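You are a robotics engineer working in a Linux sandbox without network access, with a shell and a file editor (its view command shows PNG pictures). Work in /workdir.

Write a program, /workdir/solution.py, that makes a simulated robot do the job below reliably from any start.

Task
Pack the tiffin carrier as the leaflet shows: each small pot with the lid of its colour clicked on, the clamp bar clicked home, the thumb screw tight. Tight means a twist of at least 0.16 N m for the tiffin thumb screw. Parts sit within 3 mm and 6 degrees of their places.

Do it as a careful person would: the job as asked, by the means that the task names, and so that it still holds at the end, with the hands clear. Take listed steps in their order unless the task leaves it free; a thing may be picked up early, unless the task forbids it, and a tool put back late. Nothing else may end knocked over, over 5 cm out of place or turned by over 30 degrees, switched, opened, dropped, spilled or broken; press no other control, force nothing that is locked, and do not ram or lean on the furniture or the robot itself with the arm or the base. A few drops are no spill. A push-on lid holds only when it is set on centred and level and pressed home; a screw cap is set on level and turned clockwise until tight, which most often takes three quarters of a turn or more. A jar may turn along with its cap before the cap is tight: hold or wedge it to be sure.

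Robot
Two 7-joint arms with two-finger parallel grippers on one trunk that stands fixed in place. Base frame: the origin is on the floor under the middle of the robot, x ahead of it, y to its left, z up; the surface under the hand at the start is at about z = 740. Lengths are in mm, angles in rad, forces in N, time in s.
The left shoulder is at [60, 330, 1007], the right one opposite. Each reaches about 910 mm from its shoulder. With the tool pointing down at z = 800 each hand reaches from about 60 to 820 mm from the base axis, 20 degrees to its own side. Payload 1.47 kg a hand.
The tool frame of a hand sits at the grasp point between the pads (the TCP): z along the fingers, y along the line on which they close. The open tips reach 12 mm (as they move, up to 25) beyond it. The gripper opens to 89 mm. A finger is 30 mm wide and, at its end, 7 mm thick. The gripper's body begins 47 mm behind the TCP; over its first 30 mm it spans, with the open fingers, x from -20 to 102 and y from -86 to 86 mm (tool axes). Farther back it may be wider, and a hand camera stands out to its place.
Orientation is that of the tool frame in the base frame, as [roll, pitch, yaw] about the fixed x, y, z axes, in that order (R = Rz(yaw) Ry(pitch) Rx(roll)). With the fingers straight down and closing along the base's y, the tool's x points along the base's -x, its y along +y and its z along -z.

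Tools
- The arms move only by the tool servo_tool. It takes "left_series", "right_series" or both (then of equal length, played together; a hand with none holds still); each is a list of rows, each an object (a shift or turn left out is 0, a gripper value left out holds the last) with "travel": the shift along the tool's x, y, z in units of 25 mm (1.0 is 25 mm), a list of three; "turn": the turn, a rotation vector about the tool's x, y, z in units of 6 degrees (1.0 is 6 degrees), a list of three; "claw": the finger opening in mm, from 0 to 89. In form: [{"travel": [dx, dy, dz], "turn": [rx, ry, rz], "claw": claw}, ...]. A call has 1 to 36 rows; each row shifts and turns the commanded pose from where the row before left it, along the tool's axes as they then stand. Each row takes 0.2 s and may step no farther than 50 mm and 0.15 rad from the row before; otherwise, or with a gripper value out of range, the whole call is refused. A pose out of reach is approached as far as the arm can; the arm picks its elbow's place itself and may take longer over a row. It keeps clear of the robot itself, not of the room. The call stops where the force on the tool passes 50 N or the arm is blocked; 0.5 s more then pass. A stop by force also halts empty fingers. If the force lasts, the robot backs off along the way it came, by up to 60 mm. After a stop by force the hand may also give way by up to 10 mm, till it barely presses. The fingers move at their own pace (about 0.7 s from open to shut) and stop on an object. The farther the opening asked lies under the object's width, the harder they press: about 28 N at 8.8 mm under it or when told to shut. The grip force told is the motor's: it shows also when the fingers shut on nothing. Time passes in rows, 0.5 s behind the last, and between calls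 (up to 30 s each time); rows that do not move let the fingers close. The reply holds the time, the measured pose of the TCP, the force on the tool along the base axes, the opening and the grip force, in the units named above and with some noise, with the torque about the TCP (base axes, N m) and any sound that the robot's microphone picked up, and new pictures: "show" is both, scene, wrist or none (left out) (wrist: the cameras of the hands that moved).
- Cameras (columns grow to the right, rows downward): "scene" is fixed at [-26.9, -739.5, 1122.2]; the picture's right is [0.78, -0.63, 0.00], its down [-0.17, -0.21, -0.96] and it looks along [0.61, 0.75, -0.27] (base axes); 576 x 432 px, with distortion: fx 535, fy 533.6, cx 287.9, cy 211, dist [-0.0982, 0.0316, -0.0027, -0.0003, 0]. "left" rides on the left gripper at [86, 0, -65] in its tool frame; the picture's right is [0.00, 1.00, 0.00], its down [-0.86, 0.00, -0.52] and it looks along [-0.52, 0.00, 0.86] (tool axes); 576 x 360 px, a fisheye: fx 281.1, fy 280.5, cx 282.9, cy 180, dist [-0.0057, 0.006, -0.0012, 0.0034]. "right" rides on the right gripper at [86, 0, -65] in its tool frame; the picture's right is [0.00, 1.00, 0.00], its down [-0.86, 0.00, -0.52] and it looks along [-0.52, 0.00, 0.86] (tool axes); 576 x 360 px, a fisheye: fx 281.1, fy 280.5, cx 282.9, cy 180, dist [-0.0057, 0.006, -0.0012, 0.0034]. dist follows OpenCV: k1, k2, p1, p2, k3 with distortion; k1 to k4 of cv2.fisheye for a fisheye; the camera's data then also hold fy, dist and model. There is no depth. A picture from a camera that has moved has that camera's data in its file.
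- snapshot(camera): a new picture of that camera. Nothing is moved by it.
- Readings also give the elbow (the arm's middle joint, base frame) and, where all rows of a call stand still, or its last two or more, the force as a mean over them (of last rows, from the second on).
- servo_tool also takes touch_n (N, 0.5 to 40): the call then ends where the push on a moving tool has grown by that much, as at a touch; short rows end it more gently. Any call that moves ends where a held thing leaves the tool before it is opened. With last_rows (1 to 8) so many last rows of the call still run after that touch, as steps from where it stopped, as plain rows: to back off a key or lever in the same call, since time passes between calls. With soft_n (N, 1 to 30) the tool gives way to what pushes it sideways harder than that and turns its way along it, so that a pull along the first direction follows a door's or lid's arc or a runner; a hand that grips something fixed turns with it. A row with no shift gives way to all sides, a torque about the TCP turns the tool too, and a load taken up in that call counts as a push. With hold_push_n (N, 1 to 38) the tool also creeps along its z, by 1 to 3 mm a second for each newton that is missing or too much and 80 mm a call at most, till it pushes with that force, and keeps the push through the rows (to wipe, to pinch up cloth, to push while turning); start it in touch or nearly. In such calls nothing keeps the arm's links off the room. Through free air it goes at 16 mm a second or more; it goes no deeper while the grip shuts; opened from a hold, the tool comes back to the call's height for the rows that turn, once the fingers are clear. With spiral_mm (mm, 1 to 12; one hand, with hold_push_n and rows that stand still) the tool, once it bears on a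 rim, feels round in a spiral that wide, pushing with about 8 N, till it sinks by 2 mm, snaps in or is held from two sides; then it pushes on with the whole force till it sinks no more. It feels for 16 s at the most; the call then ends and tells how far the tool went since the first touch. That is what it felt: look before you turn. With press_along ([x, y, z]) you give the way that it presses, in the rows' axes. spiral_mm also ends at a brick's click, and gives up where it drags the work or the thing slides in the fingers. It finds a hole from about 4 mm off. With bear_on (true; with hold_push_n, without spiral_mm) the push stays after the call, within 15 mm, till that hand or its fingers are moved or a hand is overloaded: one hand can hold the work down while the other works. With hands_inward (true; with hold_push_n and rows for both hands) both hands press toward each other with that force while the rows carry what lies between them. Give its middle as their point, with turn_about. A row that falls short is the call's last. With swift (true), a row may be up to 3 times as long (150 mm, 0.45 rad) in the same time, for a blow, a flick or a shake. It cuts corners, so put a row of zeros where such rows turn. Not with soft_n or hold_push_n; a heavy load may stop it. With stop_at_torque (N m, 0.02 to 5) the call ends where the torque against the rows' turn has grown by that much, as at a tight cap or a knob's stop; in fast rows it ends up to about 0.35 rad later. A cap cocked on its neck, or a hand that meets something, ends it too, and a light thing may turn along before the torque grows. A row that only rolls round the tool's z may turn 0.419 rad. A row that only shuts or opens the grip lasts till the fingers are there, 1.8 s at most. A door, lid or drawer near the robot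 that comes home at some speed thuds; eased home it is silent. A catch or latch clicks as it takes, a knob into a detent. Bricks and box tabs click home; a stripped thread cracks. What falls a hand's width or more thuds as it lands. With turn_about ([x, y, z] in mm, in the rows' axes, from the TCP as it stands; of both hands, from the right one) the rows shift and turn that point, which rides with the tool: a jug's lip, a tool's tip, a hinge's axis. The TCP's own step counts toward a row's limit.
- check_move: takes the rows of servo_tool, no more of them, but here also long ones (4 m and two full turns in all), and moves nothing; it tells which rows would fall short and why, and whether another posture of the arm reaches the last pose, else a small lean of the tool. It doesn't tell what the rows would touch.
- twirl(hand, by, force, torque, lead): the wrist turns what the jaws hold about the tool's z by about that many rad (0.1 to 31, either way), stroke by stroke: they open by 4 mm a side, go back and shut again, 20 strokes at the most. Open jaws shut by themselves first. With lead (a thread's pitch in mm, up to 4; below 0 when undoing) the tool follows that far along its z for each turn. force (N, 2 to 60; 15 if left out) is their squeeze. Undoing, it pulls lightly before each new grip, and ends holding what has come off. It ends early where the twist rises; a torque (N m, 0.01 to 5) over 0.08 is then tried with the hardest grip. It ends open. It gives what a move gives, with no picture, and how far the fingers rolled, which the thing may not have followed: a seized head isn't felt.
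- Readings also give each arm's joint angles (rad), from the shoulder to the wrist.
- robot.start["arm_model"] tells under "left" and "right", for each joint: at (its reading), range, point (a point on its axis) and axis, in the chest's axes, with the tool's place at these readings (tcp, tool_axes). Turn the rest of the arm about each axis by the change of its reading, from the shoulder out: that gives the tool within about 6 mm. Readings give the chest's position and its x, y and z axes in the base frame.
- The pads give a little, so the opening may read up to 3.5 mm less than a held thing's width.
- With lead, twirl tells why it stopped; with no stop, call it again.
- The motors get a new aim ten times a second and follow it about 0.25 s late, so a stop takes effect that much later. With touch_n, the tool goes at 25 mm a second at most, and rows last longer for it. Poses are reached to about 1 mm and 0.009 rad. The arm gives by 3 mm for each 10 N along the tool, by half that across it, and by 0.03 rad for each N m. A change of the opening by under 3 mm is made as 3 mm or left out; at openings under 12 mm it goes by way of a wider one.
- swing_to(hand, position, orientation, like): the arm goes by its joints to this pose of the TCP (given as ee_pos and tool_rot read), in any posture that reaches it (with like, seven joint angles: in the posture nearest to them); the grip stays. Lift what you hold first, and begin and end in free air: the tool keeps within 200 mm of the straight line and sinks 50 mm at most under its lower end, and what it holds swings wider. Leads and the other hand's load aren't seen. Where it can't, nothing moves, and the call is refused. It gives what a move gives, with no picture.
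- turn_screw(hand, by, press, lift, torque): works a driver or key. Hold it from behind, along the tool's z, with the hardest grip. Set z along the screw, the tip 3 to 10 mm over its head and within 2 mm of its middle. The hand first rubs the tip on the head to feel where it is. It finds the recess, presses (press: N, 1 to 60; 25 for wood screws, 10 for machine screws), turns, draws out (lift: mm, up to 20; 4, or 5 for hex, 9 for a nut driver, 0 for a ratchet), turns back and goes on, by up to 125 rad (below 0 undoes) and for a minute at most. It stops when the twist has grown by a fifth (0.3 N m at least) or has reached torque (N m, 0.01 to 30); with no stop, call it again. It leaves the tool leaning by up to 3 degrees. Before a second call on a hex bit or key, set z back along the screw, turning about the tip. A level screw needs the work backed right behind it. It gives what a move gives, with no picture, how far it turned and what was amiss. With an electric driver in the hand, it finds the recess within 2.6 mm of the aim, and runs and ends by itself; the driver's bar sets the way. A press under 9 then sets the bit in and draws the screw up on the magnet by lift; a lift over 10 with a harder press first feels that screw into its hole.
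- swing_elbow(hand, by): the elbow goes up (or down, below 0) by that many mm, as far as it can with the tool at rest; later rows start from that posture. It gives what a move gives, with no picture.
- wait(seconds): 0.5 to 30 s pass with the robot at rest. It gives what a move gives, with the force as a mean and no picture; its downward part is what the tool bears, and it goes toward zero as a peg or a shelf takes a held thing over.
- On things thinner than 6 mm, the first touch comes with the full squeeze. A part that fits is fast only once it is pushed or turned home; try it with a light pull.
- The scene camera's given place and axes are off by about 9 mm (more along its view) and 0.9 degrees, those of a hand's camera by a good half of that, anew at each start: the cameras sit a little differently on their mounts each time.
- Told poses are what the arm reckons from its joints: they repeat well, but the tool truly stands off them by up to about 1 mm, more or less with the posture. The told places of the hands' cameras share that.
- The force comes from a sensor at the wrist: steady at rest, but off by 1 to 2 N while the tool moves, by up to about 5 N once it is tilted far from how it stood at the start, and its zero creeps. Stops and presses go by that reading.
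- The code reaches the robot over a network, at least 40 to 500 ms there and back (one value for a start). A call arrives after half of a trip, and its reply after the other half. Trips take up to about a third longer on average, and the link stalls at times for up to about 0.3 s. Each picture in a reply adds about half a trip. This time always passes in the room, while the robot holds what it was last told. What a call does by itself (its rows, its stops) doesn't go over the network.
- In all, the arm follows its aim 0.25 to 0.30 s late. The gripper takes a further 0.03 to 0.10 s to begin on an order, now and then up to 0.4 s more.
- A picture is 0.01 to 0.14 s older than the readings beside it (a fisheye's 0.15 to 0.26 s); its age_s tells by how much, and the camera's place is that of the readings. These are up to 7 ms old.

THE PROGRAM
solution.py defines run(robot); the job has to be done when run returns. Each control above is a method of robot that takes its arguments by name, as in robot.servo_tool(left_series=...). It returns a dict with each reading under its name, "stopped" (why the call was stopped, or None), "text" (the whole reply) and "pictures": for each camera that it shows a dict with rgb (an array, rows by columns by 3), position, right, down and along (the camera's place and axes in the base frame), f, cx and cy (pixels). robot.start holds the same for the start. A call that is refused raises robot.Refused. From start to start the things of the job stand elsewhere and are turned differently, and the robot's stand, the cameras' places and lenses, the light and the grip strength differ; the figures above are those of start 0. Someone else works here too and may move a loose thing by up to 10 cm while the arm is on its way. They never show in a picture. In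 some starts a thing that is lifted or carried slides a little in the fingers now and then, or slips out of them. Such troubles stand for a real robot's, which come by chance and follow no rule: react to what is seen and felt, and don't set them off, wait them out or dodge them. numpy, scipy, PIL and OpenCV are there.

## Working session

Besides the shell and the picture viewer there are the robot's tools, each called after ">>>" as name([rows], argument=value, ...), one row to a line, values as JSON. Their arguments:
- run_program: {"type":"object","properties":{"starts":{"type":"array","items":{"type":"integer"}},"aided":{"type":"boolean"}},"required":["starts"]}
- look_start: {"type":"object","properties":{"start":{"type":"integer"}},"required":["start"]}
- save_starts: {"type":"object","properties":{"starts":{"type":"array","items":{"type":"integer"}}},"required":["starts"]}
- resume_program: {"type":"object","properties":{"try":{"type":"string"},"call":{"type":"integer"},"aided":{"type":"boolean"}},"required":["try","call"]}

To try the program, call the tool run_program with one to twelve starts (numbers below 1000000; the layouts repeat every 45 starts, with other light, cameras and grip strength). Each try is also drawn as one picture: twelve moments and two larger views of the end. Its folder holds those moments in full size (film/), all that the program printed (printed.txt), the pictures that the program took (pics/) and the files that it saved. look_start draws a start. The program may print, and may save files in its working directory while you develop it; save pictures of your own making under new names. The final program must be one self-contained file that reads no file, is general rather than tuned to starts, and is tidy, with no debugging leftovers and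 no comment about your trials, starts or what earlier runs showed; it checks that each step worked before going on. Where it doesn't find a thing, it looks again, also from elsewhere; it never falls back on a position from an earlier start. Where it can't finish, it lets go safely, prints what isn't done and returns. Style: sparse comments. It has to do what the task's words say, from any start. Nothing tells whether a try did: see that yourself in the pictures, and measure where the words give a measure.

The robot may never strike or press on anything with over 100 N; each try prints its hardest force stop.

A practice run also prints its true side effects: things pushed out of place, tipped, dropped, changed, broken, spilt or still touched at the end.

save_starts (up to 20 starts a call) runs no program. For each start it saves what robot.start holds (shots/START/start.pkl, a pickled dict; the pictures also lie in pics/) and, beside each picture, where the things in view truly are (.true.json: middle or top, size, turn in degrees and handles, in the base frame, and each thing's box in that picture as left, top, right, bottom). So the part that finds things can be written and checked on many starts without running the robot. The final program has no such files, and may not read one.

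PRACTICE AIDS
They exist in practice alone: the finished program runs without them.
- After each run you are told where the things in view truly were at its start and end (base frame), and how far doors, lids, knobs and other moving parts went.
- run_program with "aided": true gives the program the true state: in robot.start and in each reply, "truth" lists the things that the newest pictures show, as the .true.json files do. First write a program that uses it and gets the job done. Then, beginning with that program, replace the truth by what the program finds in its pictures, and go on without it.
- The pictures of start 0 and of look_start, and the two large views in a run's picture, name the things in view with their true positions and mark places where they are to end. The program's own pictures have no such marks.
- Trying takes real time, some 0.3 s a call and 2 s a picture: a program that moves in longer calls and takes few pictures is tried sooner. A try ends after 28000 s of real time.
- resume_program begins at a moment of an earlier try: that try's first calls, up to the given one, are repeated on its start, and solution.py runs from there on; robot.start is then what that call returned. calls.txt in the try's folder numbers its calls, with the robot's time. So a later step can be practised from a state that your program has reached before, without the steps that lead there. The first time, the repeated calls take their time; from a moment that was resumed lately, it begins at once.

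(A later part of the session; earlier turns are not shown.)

```bash
cd /workdir && cat src/m_job.py
```

```text
# ---------------------------------------------------------------- the job

Step = namedtuple('Step', 'words work args vital', defaults=((), True))
SEAT, SIDES = (-7, 0.7), (0, np.pi)
NUDGES = 1.3 * np.array([(0, 0, 0), (0, 0, 0), (1, 0, 0), (-1, 0, 0), (0, 1, 0), (0, -1, 0),
                         (1, 1, 0), (-1, -1, 0), (1, -1, 0), (-1, 1, 0), (2, 0, 0), (-2, 0, 0)])


class Hold:
    """A thing's pose in the hand. A round thing's y axis is taken along the line on which the fingers close."""

    def __init__(self, arm, thing):
        self.arm, self.thing, self.width = arm, thing, arm.width
        self.take(thing.p, thing.R)
        grip = self.p - self.R[:, 2] * self.p[2] / self.R[2, 2]
        if isinstance(thing, Tin):
            self.p = self.p - grip + [0, np.sign(grip[1]) * TIN_WALL, 0]
        else:
            self.p[1] -= self.p[1] + self.R[1, 2] * thing.height / 2 if thing.lying else grip[1]

    def take(self, p, R):
        if self.thing.round:
            by_ends = abs(self.arm.R[:, 1] @ R[:, 2]) > 0.9
            x = unit(np.cross(self.arm.R[:, 0 if by_ends else 1], R[:, 2]))
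            R = np.c_[x, np.cross(R[:, 2], x), R[:, 2]]
        self.p, self.R = self.arm.R.T @ (p - self.arm.p), self.arm.R.T @ R

    @property
    def pose(self):
        return self.arm.p + self.arm.R @ self.p, self.arm.R @ self.R

    @property
    def gripped(self):
        return self.arm.squeezing and self.arm.width > self.width - 1.5

    @property
    def slipping(self):
        """Whether a tin hangs askew, or has slid so far that only its rim is left between the fingers."""
        left = tip_depth(self.width) + TIN_HEIGHT - self.p[2]
        return isinstance(self.thing, Tin) and (left < 8 or norm(self.R[:2, 2]) > 0.09)

    def hand(self, p, R):
        """The hand's pose that puts the thing at this pose."""
        return p - R @ self.R.T @ self.p, R @ self.R.T

    def let_go(self):
        self.thing.p, self.thing.R = self.last_pose = self.pose

    def regrips(self):
        """Grasps for taking the thing the same way again: where it was let go, and where it is now."""
        thing, (p, R) = self.thing, self.last_pose
        poses = (p, R), (thing.p, spin(bearing((R if thing.round else thing.R)[:, 0])))
        return [Grasp(*self.hand(*pose), thing.opening, thing.width) for pose in poses]

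    def outline(self):
        """Points on the thing and the hand, in the tool frame."""
        return np.vstack([self.p + self.thing.hull() @ self.R.T, hand_points(round(self.width))])

    def height_over(self, level, R):
        """How high the hand has to be for the thing and the fingers to clear a level."""
        return max(level - (self.outline() @ R[2]).min(), CRUISE - 5)

    def measure(self, view):
        """Finds the thing in the hand: about as it was gripped, or else wherever it has slid to."""
        thing, (p, R) = self.thing, self.pose
        pivot = (self.arm.p + self.arm.R[:, 2] * 17 - p) @ R[:, 2]
        axes = np.eye(3) if isinstance(thing, Screw) else view.R
        shape = tin_rim if isinstance(thing, Tin) else thing.shape
        fit = surest(Fit([view], shape, p, R, thing.slid, reaches, axes, pivot)
                     for reaches in ((8, 4, 2.5, 2), (22, 12, 6, 3, 2)))
        if not self.gripped or fit.score < 0.3:
            raise Trouble(f'the {thing.name} is not seen in the hand')
        if isinstance(thing, Tin):
            fit = surest(Fit([view], tin_close_up, fit.p, fit.R @ spin(yaw), thing.gripped, (4, 2.5, 2), axes, pivot)
                         for yaw in rad(np.arange(-6, 7, 2)))
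        else:
            kept = Fit([view], shape, p, R, thing.gripped, (5, 2.5, 2), axes)
            # One picture tells little about a shift along the line of sight.
            shift, tilt = fit.p - p, norm(fit.R[:, 2] - R[:, 2]) * thing.radius
            close = norm(np.cross(shift, unit(p - view.eye))) < 1.6 and norm(shift) < 6 and tilt < 1.5
            if norm(kept.p - p) < 1.6 and (close or kept.score > 0.8 * fit.score):
                fit = kept
        self.take(fit.p, fit.R)

    def mask(self, view):
        p, R = self.pose
        return view.without(p + self.thing.hull() @ R.T)


class Job:
    def __init__(self, robot):
        state = dict(robot.start)
        self.arms = self.left, self.right = Arm(robot, 'left', state), Arm(robot, 'right', state)
        self.scene, self.refused = Scene(), robot.Refused
        self.arm = self.hold = self.last = None

    def park(self):
        if self.arm:
            self.arm.retire()
        self.arm = None

    def use(self, arm):
        if self.arm is not arm:
            self.park()
        self.arm = arm
        return arm

    def serves(self, arm):
        return arm.spare(at(self.scene.frame.p, 950)) > 20

    def arm_for(self, p):
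        """The arm on that side of the carrier, unless only the other one reaches both this place and the carrier."""
        arms = self.arms if p[1] > self.scene.frame.p[1] + 60 else self.arms[::-1]
        return max(arms, key=lambda arm: (min(arm.spare(p), 15), self.serves(arm)))

    def view_from(self, arm, p, yaw):
        self.use(arm)
        if p[2] >= CRUISE or norm((arm.p - p)[:2]) > 20:
            arm.travel(at(p, max(p[2], CRUISE)), down(yaw), claw=89)
        if p[2] < CRUISE:
            arm.move(arm.within(p), down(yaw))
        return self.scene.unpacked(arm.look()) if self.scene.packed else arm.look()

    # finding things

    def survey(self):
        scene, views = self.scene, []
        for arm in self.arms:
            arm.retire()
        for dx in (0, 80, -80):
            for arm, stations in ((self.left, [(450, 200, 270), (540, 280, 180), (450, 300, 90)]),
                                  (self.right, [(450, -100, 90), (520, -180, 180), (430, -180, 270)])):
                views += [self.view_from(arm, np.array([x + dx, y, 1060.0]), rad(yaw)) for x, y, yaw in stations]
            if scene.find_frame(views):
                break
        else:
            raise Trouble('the frame is not found')
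        over_frame = [(0, 0, CRUISE, 270), (0, 0, CRUISE, 90)]
        for arm, stations in ((self.right, [(-110, -390, CRUISE, 270), (-70, -390, CRUISE, 180)]
                               + [(-60, -250, 880, yaw) for yaw in (90, 180, 270)] + over_frame),
                              (self.left, [(-50, 290, 900, yaw) for yaw in (90, 180, 270)] + over_frame)):
            views += [self.view_from(arm, at(scene.frame.p, z) + [dx, dy, 0], rad(yaw)) for dx, dy, z, yaw in stations]
            calibrate(arm, views, [scene.frame], True)
        scene.measure_board(views)
        missing = scene.search(scene.loose, views, scene.board.p, (260, 580))
        flat = [thing for thing in scene.loose
                if thing not in missing and thing.p[2] == BOARD and scene.inside(thing.p) > 5]
        for arm in (self.right, self.left):
            calibrate(arm, views, [scene.frame] + flat, False)
        scene.measure_frame(views[-2:])
        for thing in missing:
            self.hunt(thing)

    def hunt(self, thing):
        """Looks for a thing around where it was last, then all over the table, then on top of the carrier."""
        scene, views, last = self.scene, [], thing.p
        if last is not None:
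            arm = self.arm_for(last)
            for yaw in (180, 180 + 70 * arm.sign, 180 - 70 * arm.sign):
                spot = at(last, CRUISE + 20) + 10 * heading(rad(yaw))
                views.append(self.view_from(arm, spot, bearing(spot - arm.shoulder) + rad(yaw)))
                if not scene.search([thing], views, last, 170):
                    return
        for dy in (-420, -250, -80, 110, 260, 390):
            arm = self.left if dy > 0 else self.right
            for dx, yaw in ((-90, 180), (40, 180), (-60, 90 * -arm.sign)):
                views.append(self.view_from(arm, at(scene.board.p, CRUISE + 10) + [dx + 50, dy, 0], rad(yaw)))
            if not scene.search([thing], views, scene.board.p + [0, dy, 0], 330, 0.45):
                return
        if not self.look_on_top(thing):
            raise Trouble(f'the {thing.name} is not found')

    def look_on_top(self, thing):
        scene = self.scene
        if thing.small and scene.tins[-1] in scene.packed:
            self.use(self.arm_for(scene.frame.p)).travel(at(scene.frame.p, CRUISE), down(np.pi))
            return scene.find_on_top(thing, [self.look_in(yaw, CRUISE) for yaw in rad([120, 180, 240])])
        return False

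    # taking and setting down

    def choose_grasp(self, arm, thing, failed):
        """The best grasp, and how much room the hand has there."""
        blocks = self.scene.blocks([thing])

        def room(grasp):
            return self.scene.clearance(grasp.p + hand_points(grasp.opening) @ grasp.R.T, blocks)

        def merit(grasp):
            roll = abs(arm.roll(grasp.p, grasp.R))
            if roll > 2.45:
                return -np.inf
            free = room(grasp)
            tried = sum(angle_between(other.R, grasp.R) < 0.35 and other.width == grasp.width for other in failed)
            return (min(free, 12) + 5 * min(free - 5, 0) + 12 * grasp.direct - grasp.cost - 15 * tried
                    + 2 * min(arm.spare(grasp.p, grasp.R), 0) - arm.cramped(grasp.p, grasp.R)
                    - 1.5 * roll - 1.5 * angle_between(arm.R, grasp.R))

        cramped = self.scene.carries(thing) and isinstance(thing, (Cup, Laddoo))
        best = max(thing.picks() if cramped else thing.grasps(), key=merit)
        return best, room(best)

    def approach(self, arm, thing, views, failed, sure):
        """Comes down over a thing in stages, looking at each; gives the grasp, or None if it must begin anew."""
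        scene = self.scene
        grasp, _ = self.choose_grasp(arm, thing, failed)
        arm.travel(at(grasp.p, CRUISE), down(yaw_of(grasp.R)), claw=grasp.opening)
        for stage, height in enumerate((95, 38, None)):
            view = scene.unpacked(arm.look())
            if stage == 0:
                scene.review(view, thing)
            if facing([view], thing.p, thing.radius):
                if scene.still_there(thing, view, stage == 0):
                    views.append(view)
                    scene.refine(thing, views)
                elif not sure:
                    views.clear()
                    if scene.search([thing], [view], thing.p, 130, 0.45, 3):
                        self.hunt(thing)
                    return None
            last, (grasp, room) = grasp, self.choose_grasp(arm, thing, failed)
            strayed = norm(grasp.p - last.p) > 20 or angle_between(grasp.R, last.R) > 0.4
            if strayed or not height and grasp.width != last.width:
                return None
            if height:
                guard = {'touch_n': 8} if room < 3 else {}
                if arm.go(arm.within(grasp.p + UP * height), grasp.R, claw=grasp.opening, **guard)['stopped']:
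                    failed.append(grasp)
                    return None
        return grasp

    def close_on(self, arm, thing, grasp, back=UP):
        """The last of the way to a grasp, and grips; tells whether the thing is in this hand."""
        if not (arm.feel(grasp.p + back * 24, grasp.R, 5, 8) or arm.feel(grasp.p, grasp.R, 3, 5)):
            arm.settle(grasp.p, grasp.R)
        if norm(arm.p - grasp.p) < 2.5:
            arm.grip(thing.squeeze - thing.width + grasp.width)
            if arm.squeezing and abs(arm.width - grasp.width) < 2.5:
                self.arm, self.hold = arm, Hold(arm, thing)
                return True
            arm.grip(grasp.opening)
        return False

    def lift(self):
        """Up and, as far as there is room, in from the board's edge."""
        arm, thing, scene = self.arm, self.hold.thing, self.scene
        points, blocks = arm.p + self.hold.outline() @ arm.R.T, scene.blocks([thing])
        shares = () if isinstance(thing, (Bar, Screw)) else (1, 0.6, 0.3)
        for way in (UP * 55 + share * scene.inward(thing.p, thing.radius + 40) for share in shares):
            room = min(scene.clearance(points + way * s, blocks) for s in np.linspace(0.1, 1, 10))
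            if room > 6 and arm.spare(arm.p + way) > 0:
                return arm.move(arm.p + way, step=12)
        arm.move(arm.p + UP * 25, step=8)

    def take(self, thing):
        """Grips a thing and lifts it; tells whether it can go to its place as it is held."""
        views, failed, sure = [], [], False
        for _ in range(10):
            if thing.p is None:
                self.hunt(thing)
            if self.scene.carries(thing):
                return self.take_out(thing)
            arm, before = self.use(self.arm_for(thing.p)), thing.p
            grasp = self.approach(arm, thing, views, failed, sure)
            sure = not grasp and norm(thing.p - before) < 5
            if grasp:
                if self.close_on(arm, thing, grasp):
                    self.lift()
                    return grasp.direct and self.serves(arm)
                views.clear()
                failed.append(grasp)
        raise Trouble(f'the {thing.name} could not be gripped')

    def take_out(self, thing):
        """The same from the carrier: the way it was put in, or else wherever there is room."""
        known, failed = self.last.regrips() if self.last and self.last.thing is thing and not thing.toppled else [], []
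        for afresh in (isinstance(thing, Tin), False, False, True):
            if known and not afresh:
                grasp = known.pop(0)
            else:
                self.look_on_top(thing)
                grasp, _ = self.choose_grasp(self.arm, thing, failed)
            self.arm.travel(at(grasp.p, CRUISE), grasp.R, claw=grasp.opening)
            if self.close_on(self.arm, thing, grasp):
                self.arm.move(self.arm.p + UP * 25, step=4)
                return grasp.direct
            failed.append(grasp)
        if thing.small:
            self.scene.lose(thing)
        raise Trouble(f'the {thing.name} could not be taken out again')

    def turn_over(self):
        """Passes a thing that is upside down to the other hand; both are level and face each other."""
        hold, giver = self.hold, self.arm
        thing, taker = hold.thing, self.right if giver is self.left else self.left
        giver.travel(MEETING, down(giver.sign * np.pi / 2))
        giver.move(MEETING, giver.level(0))
        hold.measure(giver.look())
        hold.let_go()
        grasp = thing.second_grasp(taker.level(np.pi / 2 * thing.round))
        back = -grasp.R[:, 2]
        try:
            taker.travel(grasp.p + back * 160, grasp.R, claw=grasp.opening)
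            taker.move(grasp.p + back * 45, grasp.R, step=20)
            if self.close_on(taker, thing, grasp, back):
                giver.grip(hold.width + 14)
        finally:
            idle = giver if self.arm is taker else taker
            idle.move(idle.p - idle.R[:, 2] * 120, step=10)
            idle.retire()

    def fetch(self, thing):
< truncated lines 315-381 >
...what the hand holds on a free spot of the board, so that it can be taken afresh."""
        hold, arm, barred = self.hold, self.arm, []
        while len(barred) < 4:
            p, R = self.free_pose(barred)
            hand, axes = hold.hand(p, R)
            self.carry(p, R)
            if norm((arm.p - hand)[:2]) < 50:
                arm.move(hand + UP * 70, axes)
                self.lower(p, R, [(10, 3), SEAT], 3, 6)
            if norm(arm.p - hand) < 25:
                self.release(hold.width + 12)
                z, R = (BOARD, align(R[:, 2], UP) @ R) if R[2, 2] > 0.5 else (p[2], R)
                hold.thing.p, hold.thing.R = at(hold.thing.p, z), R
                return arm.move(arm.p + UP * 45, step=10)
            barred.append(p)
        raise Trouble(f'the {hold.thing.name} could not be set down')

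    def put(self, place, legs, force=2.0, slack=2.5):
        """Brings what the hand holds to its place in the carrier, looking at both before it goes down."""
        hold, arm = self.hold, self.arm
        for tried, nudge in enumerate(NUDGES):
            self.carry(*place())
            view = arm.look()
            hold.measure(view)
            if hold.slipping or not self.scene.follow_carrier([hold.mask(view)]):
                break
            (p, R), arm.snapped = place(), False
            if self.lower(p + R @ nudge, R, legs, force, slack + tried / 8):
                return
        self.set_aside()
        views = self.look_round()
        self.scene.follow_carrier(views)
        self.scene.measure_frame(views)
        raise Trouble(f'the {hold.thing.name} does not go into its place')

    def pack(self, thing, put, check):
        """Puts a thing in and checks it; one that sits badly is taken out and put in anew."""
        if not self.scene.carries(thing) or thing.toppled:
            self.fetch(thing)
            put(self.hold, self.arm)
        if not check():
            self.fetch(thing)
            put(self.hold, self.arm)
            if not check():
                raise Trouble(f'the {thing.name} does not sit in its place')
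        self.scene.pack(thing)

    def look_in(self, yaw=np.pi, height=995):
        """A view into the top of the carrier, which is measured again."""
        arm = self.arm
        arm.rise(height, 12)
        arm.move(arm.within(at(self.scene.frame.p + 40 * heading(yaw), height)), down(yaw), claw=70)
        return arm.look()

    def look_round(self):
        return [self.look_in(np.pi + rad(angle) * self.arm.sign, CRUISE) for angle in (-60, 0)]

    def find_inside(self, thing, shape, z, height=995):
        """Measures a thing that lies level at this height in the carrier, from other sides too if need be."""
        R = spin(bearing(thing.R[:, 0]))
        for yaw in rad([180, 130, 230]):
            view = self.look_in(yaw, height)
            self.scene.follow_carrier([view])
            for shifts in ([0], [10 * heading(way) for way in YAWS[::6]]):
                fit = surest(Fit([view], shape, at(thing.p, z) + shift, R, thing.free, reaches)
                             for shift in shifts for reaches in ((6, 3, 2), (16, 8, 4, 2)))
                if fit.score > 0.4:
                    return thing.take(fit)
        self.scene.lose(thing)
        raise Trouble(f'the {thing.name} is not seen in the carrier')

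    def touch(self, p, R, opening=0):
        """Sets the finger tips on a point from above; gives the height at which they met it."""
        arm, depth = self.arm, tip_depth(opening)
        arm.rise(p[2] + depth + 10, 8)
        arm.grip(opening)
        arm.move(p + UP * (depth + 9), R, step=25)
        arm.feel(p + UP * (depth - 6), R, 1, 2)
        return arm.p[2] - depth

    def click(self, p, R):
        """Presses on a point harder and harder till a snap is heard, unless what lies there is too high."""
        arm = self.arm
        if self.touch(p, R) < p[2] + 4.5:
            arm.press(38)
        arm.move(arm.p + UP * 15, step=5)
        return arm.snapped

    # the leaflet's steps

    def nested(self, thing, level, free):
        """Whether a tin or the lid lies level and all the way down in the one below."""
        scene, frame, views = self.scene, self.scene.frame, self.look_round()
        flat, fit = scene.find_in_frame(thing, views, level, free)
        low = fit.p[2] + TIN_RADIUS * norm(fit.R[:2, 2]) < level + 2.6
        scene.measure_frame(views, 0 if low and norm((flat.p - frame.p)[:2]) < 5 else 32)
        thing.take(flat if low else fit)
        return low and norm((flat.p - frame.p)[:2]) < 5 and (thing.round or abs(flat.R[:, 0] @ frame.R[:, 1]) < 0.1)

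    def stack(self, tin):
        scene, frame = self.scene, self.scene.frame
        level = BOARD + BASE_HEIGHT if scene.top is frame else scene.top.p[2] + TIN_PITCH

        def put(hold, arm):
            def effort(R):
                hand, axes = hold.hand(at(frame.p, OVERHEAD), frame.R @ R)
                return max(abs(arm.roll(hand, axes)), 2.2) * 1000 - arm.spare(hand)

            half_turn = min((np.eye(3), spin(np.pi)), key=effort)
            legs = [(964 - level, 3), (952 - level, 1), (9, 3), SEAT]
            self.put(lambda: (at((frame.p + scene.top.p) / 2, level), frame.R @ half_turn), legs, 3, 2)
            self.release(tin.opening)

        self.pack(tin, put, lambda: self.nested(tin, level, 'xyzabc'))

    def outward(self, angle):
        """From the divided tin's middle to a compartment; angle 0 is the one nearest to the robot."""
        way = self.scene.tins[-1].R[:, 1]
        return spin(angle) @ (-np.sign(way[0]) * way)

    def compartment(self, angle, radius=COMPARTMENT):
        return self.scene.tins[-1].p + UP * TIN_FLOOR + radius * self.outward(angle)

    def in_compartment(self, thing, shape, angle):
        """Whether a thing is in its place; one that lies where the fingers find no room is drawn back."""
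        for _ in range(5):
            self.find_inside(thing, shape, self.compartment(angle)[2])
            off = self.compartment(angle) - thing.p
            if not 4.2 < norm(off) < 16:
                break
            self.draw(thing, off)
        thing.leeway = min(thing.leeway + 0.15, 2.8)
        return norm(off) < thing.leeway

    def set_pot(self, pot, angle):
        pot.offset = -6 * np.cos(angle)

        def put(hold, arm):
            self.put(lambda: (self.compartment(angle), spin(bearing(self.outward(0)))), [(47, 3), (4, 2), SEAT])
            self.release(pot.opening)

        self.pack(pot, put, lambda: self.in_compartment(pot, pot_rim, angle))

    def close_pot(self, cap, pot, angle):
        cap.offset, seat = -5 * np.cos(angle), pot.p[2] + CAP_SEAT

        def put(hold, arm):
            self.put(lambda: (at(pot.p, seat), spin(bearing(self.outward(0)))), [(31, 3), (11, 2), SEAT])
            self.release(cap.opening)

        def check():
            self.find_inside(cap, cap_top, seat)
            return norm((cap.p - pot.p)[:2]) < 5 and self.click(cap.p + UP * cap.height, down(bearing(self.outward(0))))

        self.pack(cap, put, check)

    def draw(self, thing, shift):
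        """Draws a thing along the divided tin's floor with the finger tips on its top; on a rim they are spread."""
        top, R = thing.p + UP * thing.height, down(bearing(self.outward(0)))
        if isinstance(thing, Pot):
            self.touch(top + 3 * unit(shift), R, 12)
        else:
            self.touch(top, R)
        self.arm.move(self.arm.p + thing.lag * shift + 0.8 * unit(shift), step=0.6, hold_push_n=2)
        self.arm.move(self.arm.p + UP * 15, step=5)

    def centre_pots(self):
        for cap, angle in zip(self.scene.caps, SIDES):
            for leeway in (1.1, 1.3, 1.6, 2.0, 2.4):
                self.find_inside(cap, cap_top, self.compartment(angle)[2] + CAP_SEAT)
                off = at(self.compartment(angle) - cap.p, 0)
                if norm(off) < leeway:
                    break
                self.draw(cap, off)
            else:
                raise Trouble(f'the pot with the {cap.name} does not stay in its place')

    def set_laddoo(self, laddoo, angle):
        """The fingers only fit in at one place between the pots' lids and the wall, and stay clear of the dividers."""
        def way():
            yaws = bearing(self.outward(angle)) + np.array([0, np.pi])
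            return spin(min(yaws, key=lambda yaw: abs(self.arm.roll(self.compartment(angle), down(yaw)))))

        def beyond(R):
            """How much farther out than the fingers' middle it would lie."""
            return (R @ self.hold.R.T @ self.hold.p) @ self.outward(angle)

        def put(hold, arm):
            if not -2 < beyond(way()) < 1.2:
                self.set_aside()
                self.fetch(laddoo)
            R, legs = way(), [(50, 3), (8, 2), (1.5, 0.7)]
            self.put(lambda: (self.compartment(angle, np.clip(COMPARTMENT, 33.2 + beyond(R), 34 + beyond(R))), R),
                     legs, 2, 5)
            self.release(laddoo.opening)

        self.pack(laddoo, put, lambda: self.in_compartment(laddoo, laddoo_shape, angle))

    def set_lid(self, lid):
        frame, tin = self.scene.frame, self.scene.tins[-1]
        level = tin.p[2] + TIN_PITCH

        def put(hold, arm):
            legs = [(46, 3), (33, 1), (9, 3), SEAT]
            self.put(lambda: (at((frame.p + 2 * tin.p) / 3, level), spin(np.pi)), legs, 2, 2.8)
            arm.press(6)
            self.release(lid.opening)

        self.pack(lid, put, lambda: self.nested(lid, level, 'xyzab'))

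    def clamp(self, bar):
        frame = self.scene.frame

        def put(hold, arm):
            half_turn = min((np.eye(3), spin(np.pi)), key=lambda R: abs(arm.roll(*hold.hand(frame.p, frame.R @ R))))
            self.put(lambda: (frame.p + UP * (BAR_SEAT + 1), frame.R @ half_turn), [(14, 3), (5, 1), SEAT], 3)
            self.release(bar.opening)

        def check():
            self.find_inside(bar, bar_shape, BOARD + BAR_SEAT, 1035)
            yaws = bearing(bar.R[:, 0]) + np.array([0, np.pi])
            R = down(min(yaws, key=lambda yaw: abs(self.arm.roll(bar.p, down(yaw)))))
            return norm((bar.p - frame.p)[:2]) < 5 and self.click(bar.p + UP * bar.height, R)

        self.pack(bar, put, check)

    def screw_in_bar(self, screw, z):
        arm, bar = self.arm, self.scene.bar
        for yaw in rad([180, 150, 210]):
            arm.travel(at(bar.p, 1050), down(bearing(bar.p - arm.shoulder) + yaw), claw=50)
            view = arm.look()
            self.scene.follow_carrier([view])
            fit = Fit([view], screw_head, at(bar.p, z))
            if fit.score > 0.4 and norm((fit.p - bar.p)[:2]) < 4:
                screw.take(fit)
                return True
        return False

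    def start_screw(self, screw):
        """With a level hand: first the tip on the bar beside the hole, which tells its height, then into the hole."""
        bar = self.scene.bar

        def put(hold, arm):
            R = spin(bearing(bar.p - arm.shoulder) - rad(60) * arm.sign + np.pi)
            beside = 28 * bar.R[:, 0] * np.sign(bar.R[1, 0]) * arm.sign + UP * SCREW_ON_BAR
            self.put(lambda: (bar.p + beside, R), [(14, 3), SEAT], 3, 14)
            arm.feel(arm.p - UP * 14, arm.R, 0.7, 3)
            p, axes = hold.pose
            hold.take(at(p, bar.p[2] + SCREW_ON_BAR), axes)
            self.put(lambda: (bar.p + UP * SCREW_LOOSE, R), [(16, 3), SEAT], 3, 3.5)
            self.release(45)
            arm.move(arm.p + UP * 50, step=15)
            arm.retire()

        def check():
            if not self.screw_in_bar(screw, bar.p[2] + SCREW_LOOSE):
                self.scene.lose(screw)
                raise Trouble(f'the {screw.name} is not seen in the bar')
            return True

        self.pack(screw, put, check)

    def tighten(self, screw):
        arm, lowest = self.arm, self.scene.bar.p[2] + SCREW_TIGHT
        if not self.screw_in_bar(screw, screw.p[2]):
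            raise Trouble(f'the {screw.name} is not seen in the bar')
        R = down(yaw_of(arm.R))
        arm.settle(screw.p + UP * 36, R)
        arm.feel(screw.p + UP * 18, R, 3, 4)
        for calls in range(1, 5):
            stopped = arm.call('twirl', hand=arm.side, by=18, force=10, torque=0.06, lead=1.25)['stopped']
            arm.move(at(screw.p, max(screw.p[2] - 3.5 * calls, lowest) + 18), R)
            if stopped:
                break
        tight = 'twist' in (stopped or '') and arm.twist(0.22)
        screw.p = at(screw.p, self.touch(at(screw.p, lowest + 11), R) - 7)
        arm.rise(1040, 10)
        if not tight or screw.p[2] > lowest + 3:
            raise Trouble(f'the {screw.name} is not tight')

    def steps(self):
        scene = self.scene
        return [Step('the frame found', self.survey),
                *(Step(f'the {tin.name} in the frame', self.stack, (tin,)) for tin in scene.tins),
                *(Step(f'the {pot.name} in its compartment', self.set_pot, (pot, side))
                  for pot, side in zip(scene.pots, SIDES)),
                *(Step(f'the {cap.name} clicked on', self.close_pot, (cap, pot, side))
                  for cap, pot, side in zip(scene.caps, scene.pots, SIDES)),
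                Step('the closed pots centred', self.centre_pots, vital=False),
                *(Step(f'the {laddoo.name} in its place', self.set_laddoo, (laddoo, side + np.pi / 2), vital=False)
                  for laddoo, side in zip(scene.laddoos, SIDES)),
                Step('the pots still in their places', self.centre_pots, vital=False),
                Step('the lid on', self.set_lid, (scene.lid,)),
                Step('the clamp bar clicked home', self.clamp, (scene.bar,)),
                Step('the thumb screw in the bar', self.start_screw, (scene.screw,)),
                Step('the thumb screw tight', self.tighten, (scene.screw,))]

    def free_hand(self):
        """Sets down what the hand still holds; what it has lost will be looked for below it."""
        hold, arm = self.hold, self.arm
        if hold and hold.gripped:
            self.set_aside()
        elif hold:
            self.last, self.hold = hold, None
            hold.let_go()
            hold.thing.p = at(hold.thing.p, BOARD)
            if self.scene.carries(hold.thing):
                self.look_on_top(hold.thing)
        if arm:
            arm.rise(CRUISE, 12)

    def attempt(self, work, args=()):
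        for _ in range(8):
            try:
                self.free_hand()
                work(*args)
                return True
            except (Trouble, self.refused) as trouble:
                print('Trouble:', trouble)
        return False


def run(robot):
    job, undone = Job(robot), []
    for step in job.steps():
        if any(failed.vital for failed in undone) or not job.attempt(step.work, step.args):
            undone.append(step)
    job.attempt(job.park)
    if undone:
        print('Not done:', '; '.join(step.words for step in undone))
```

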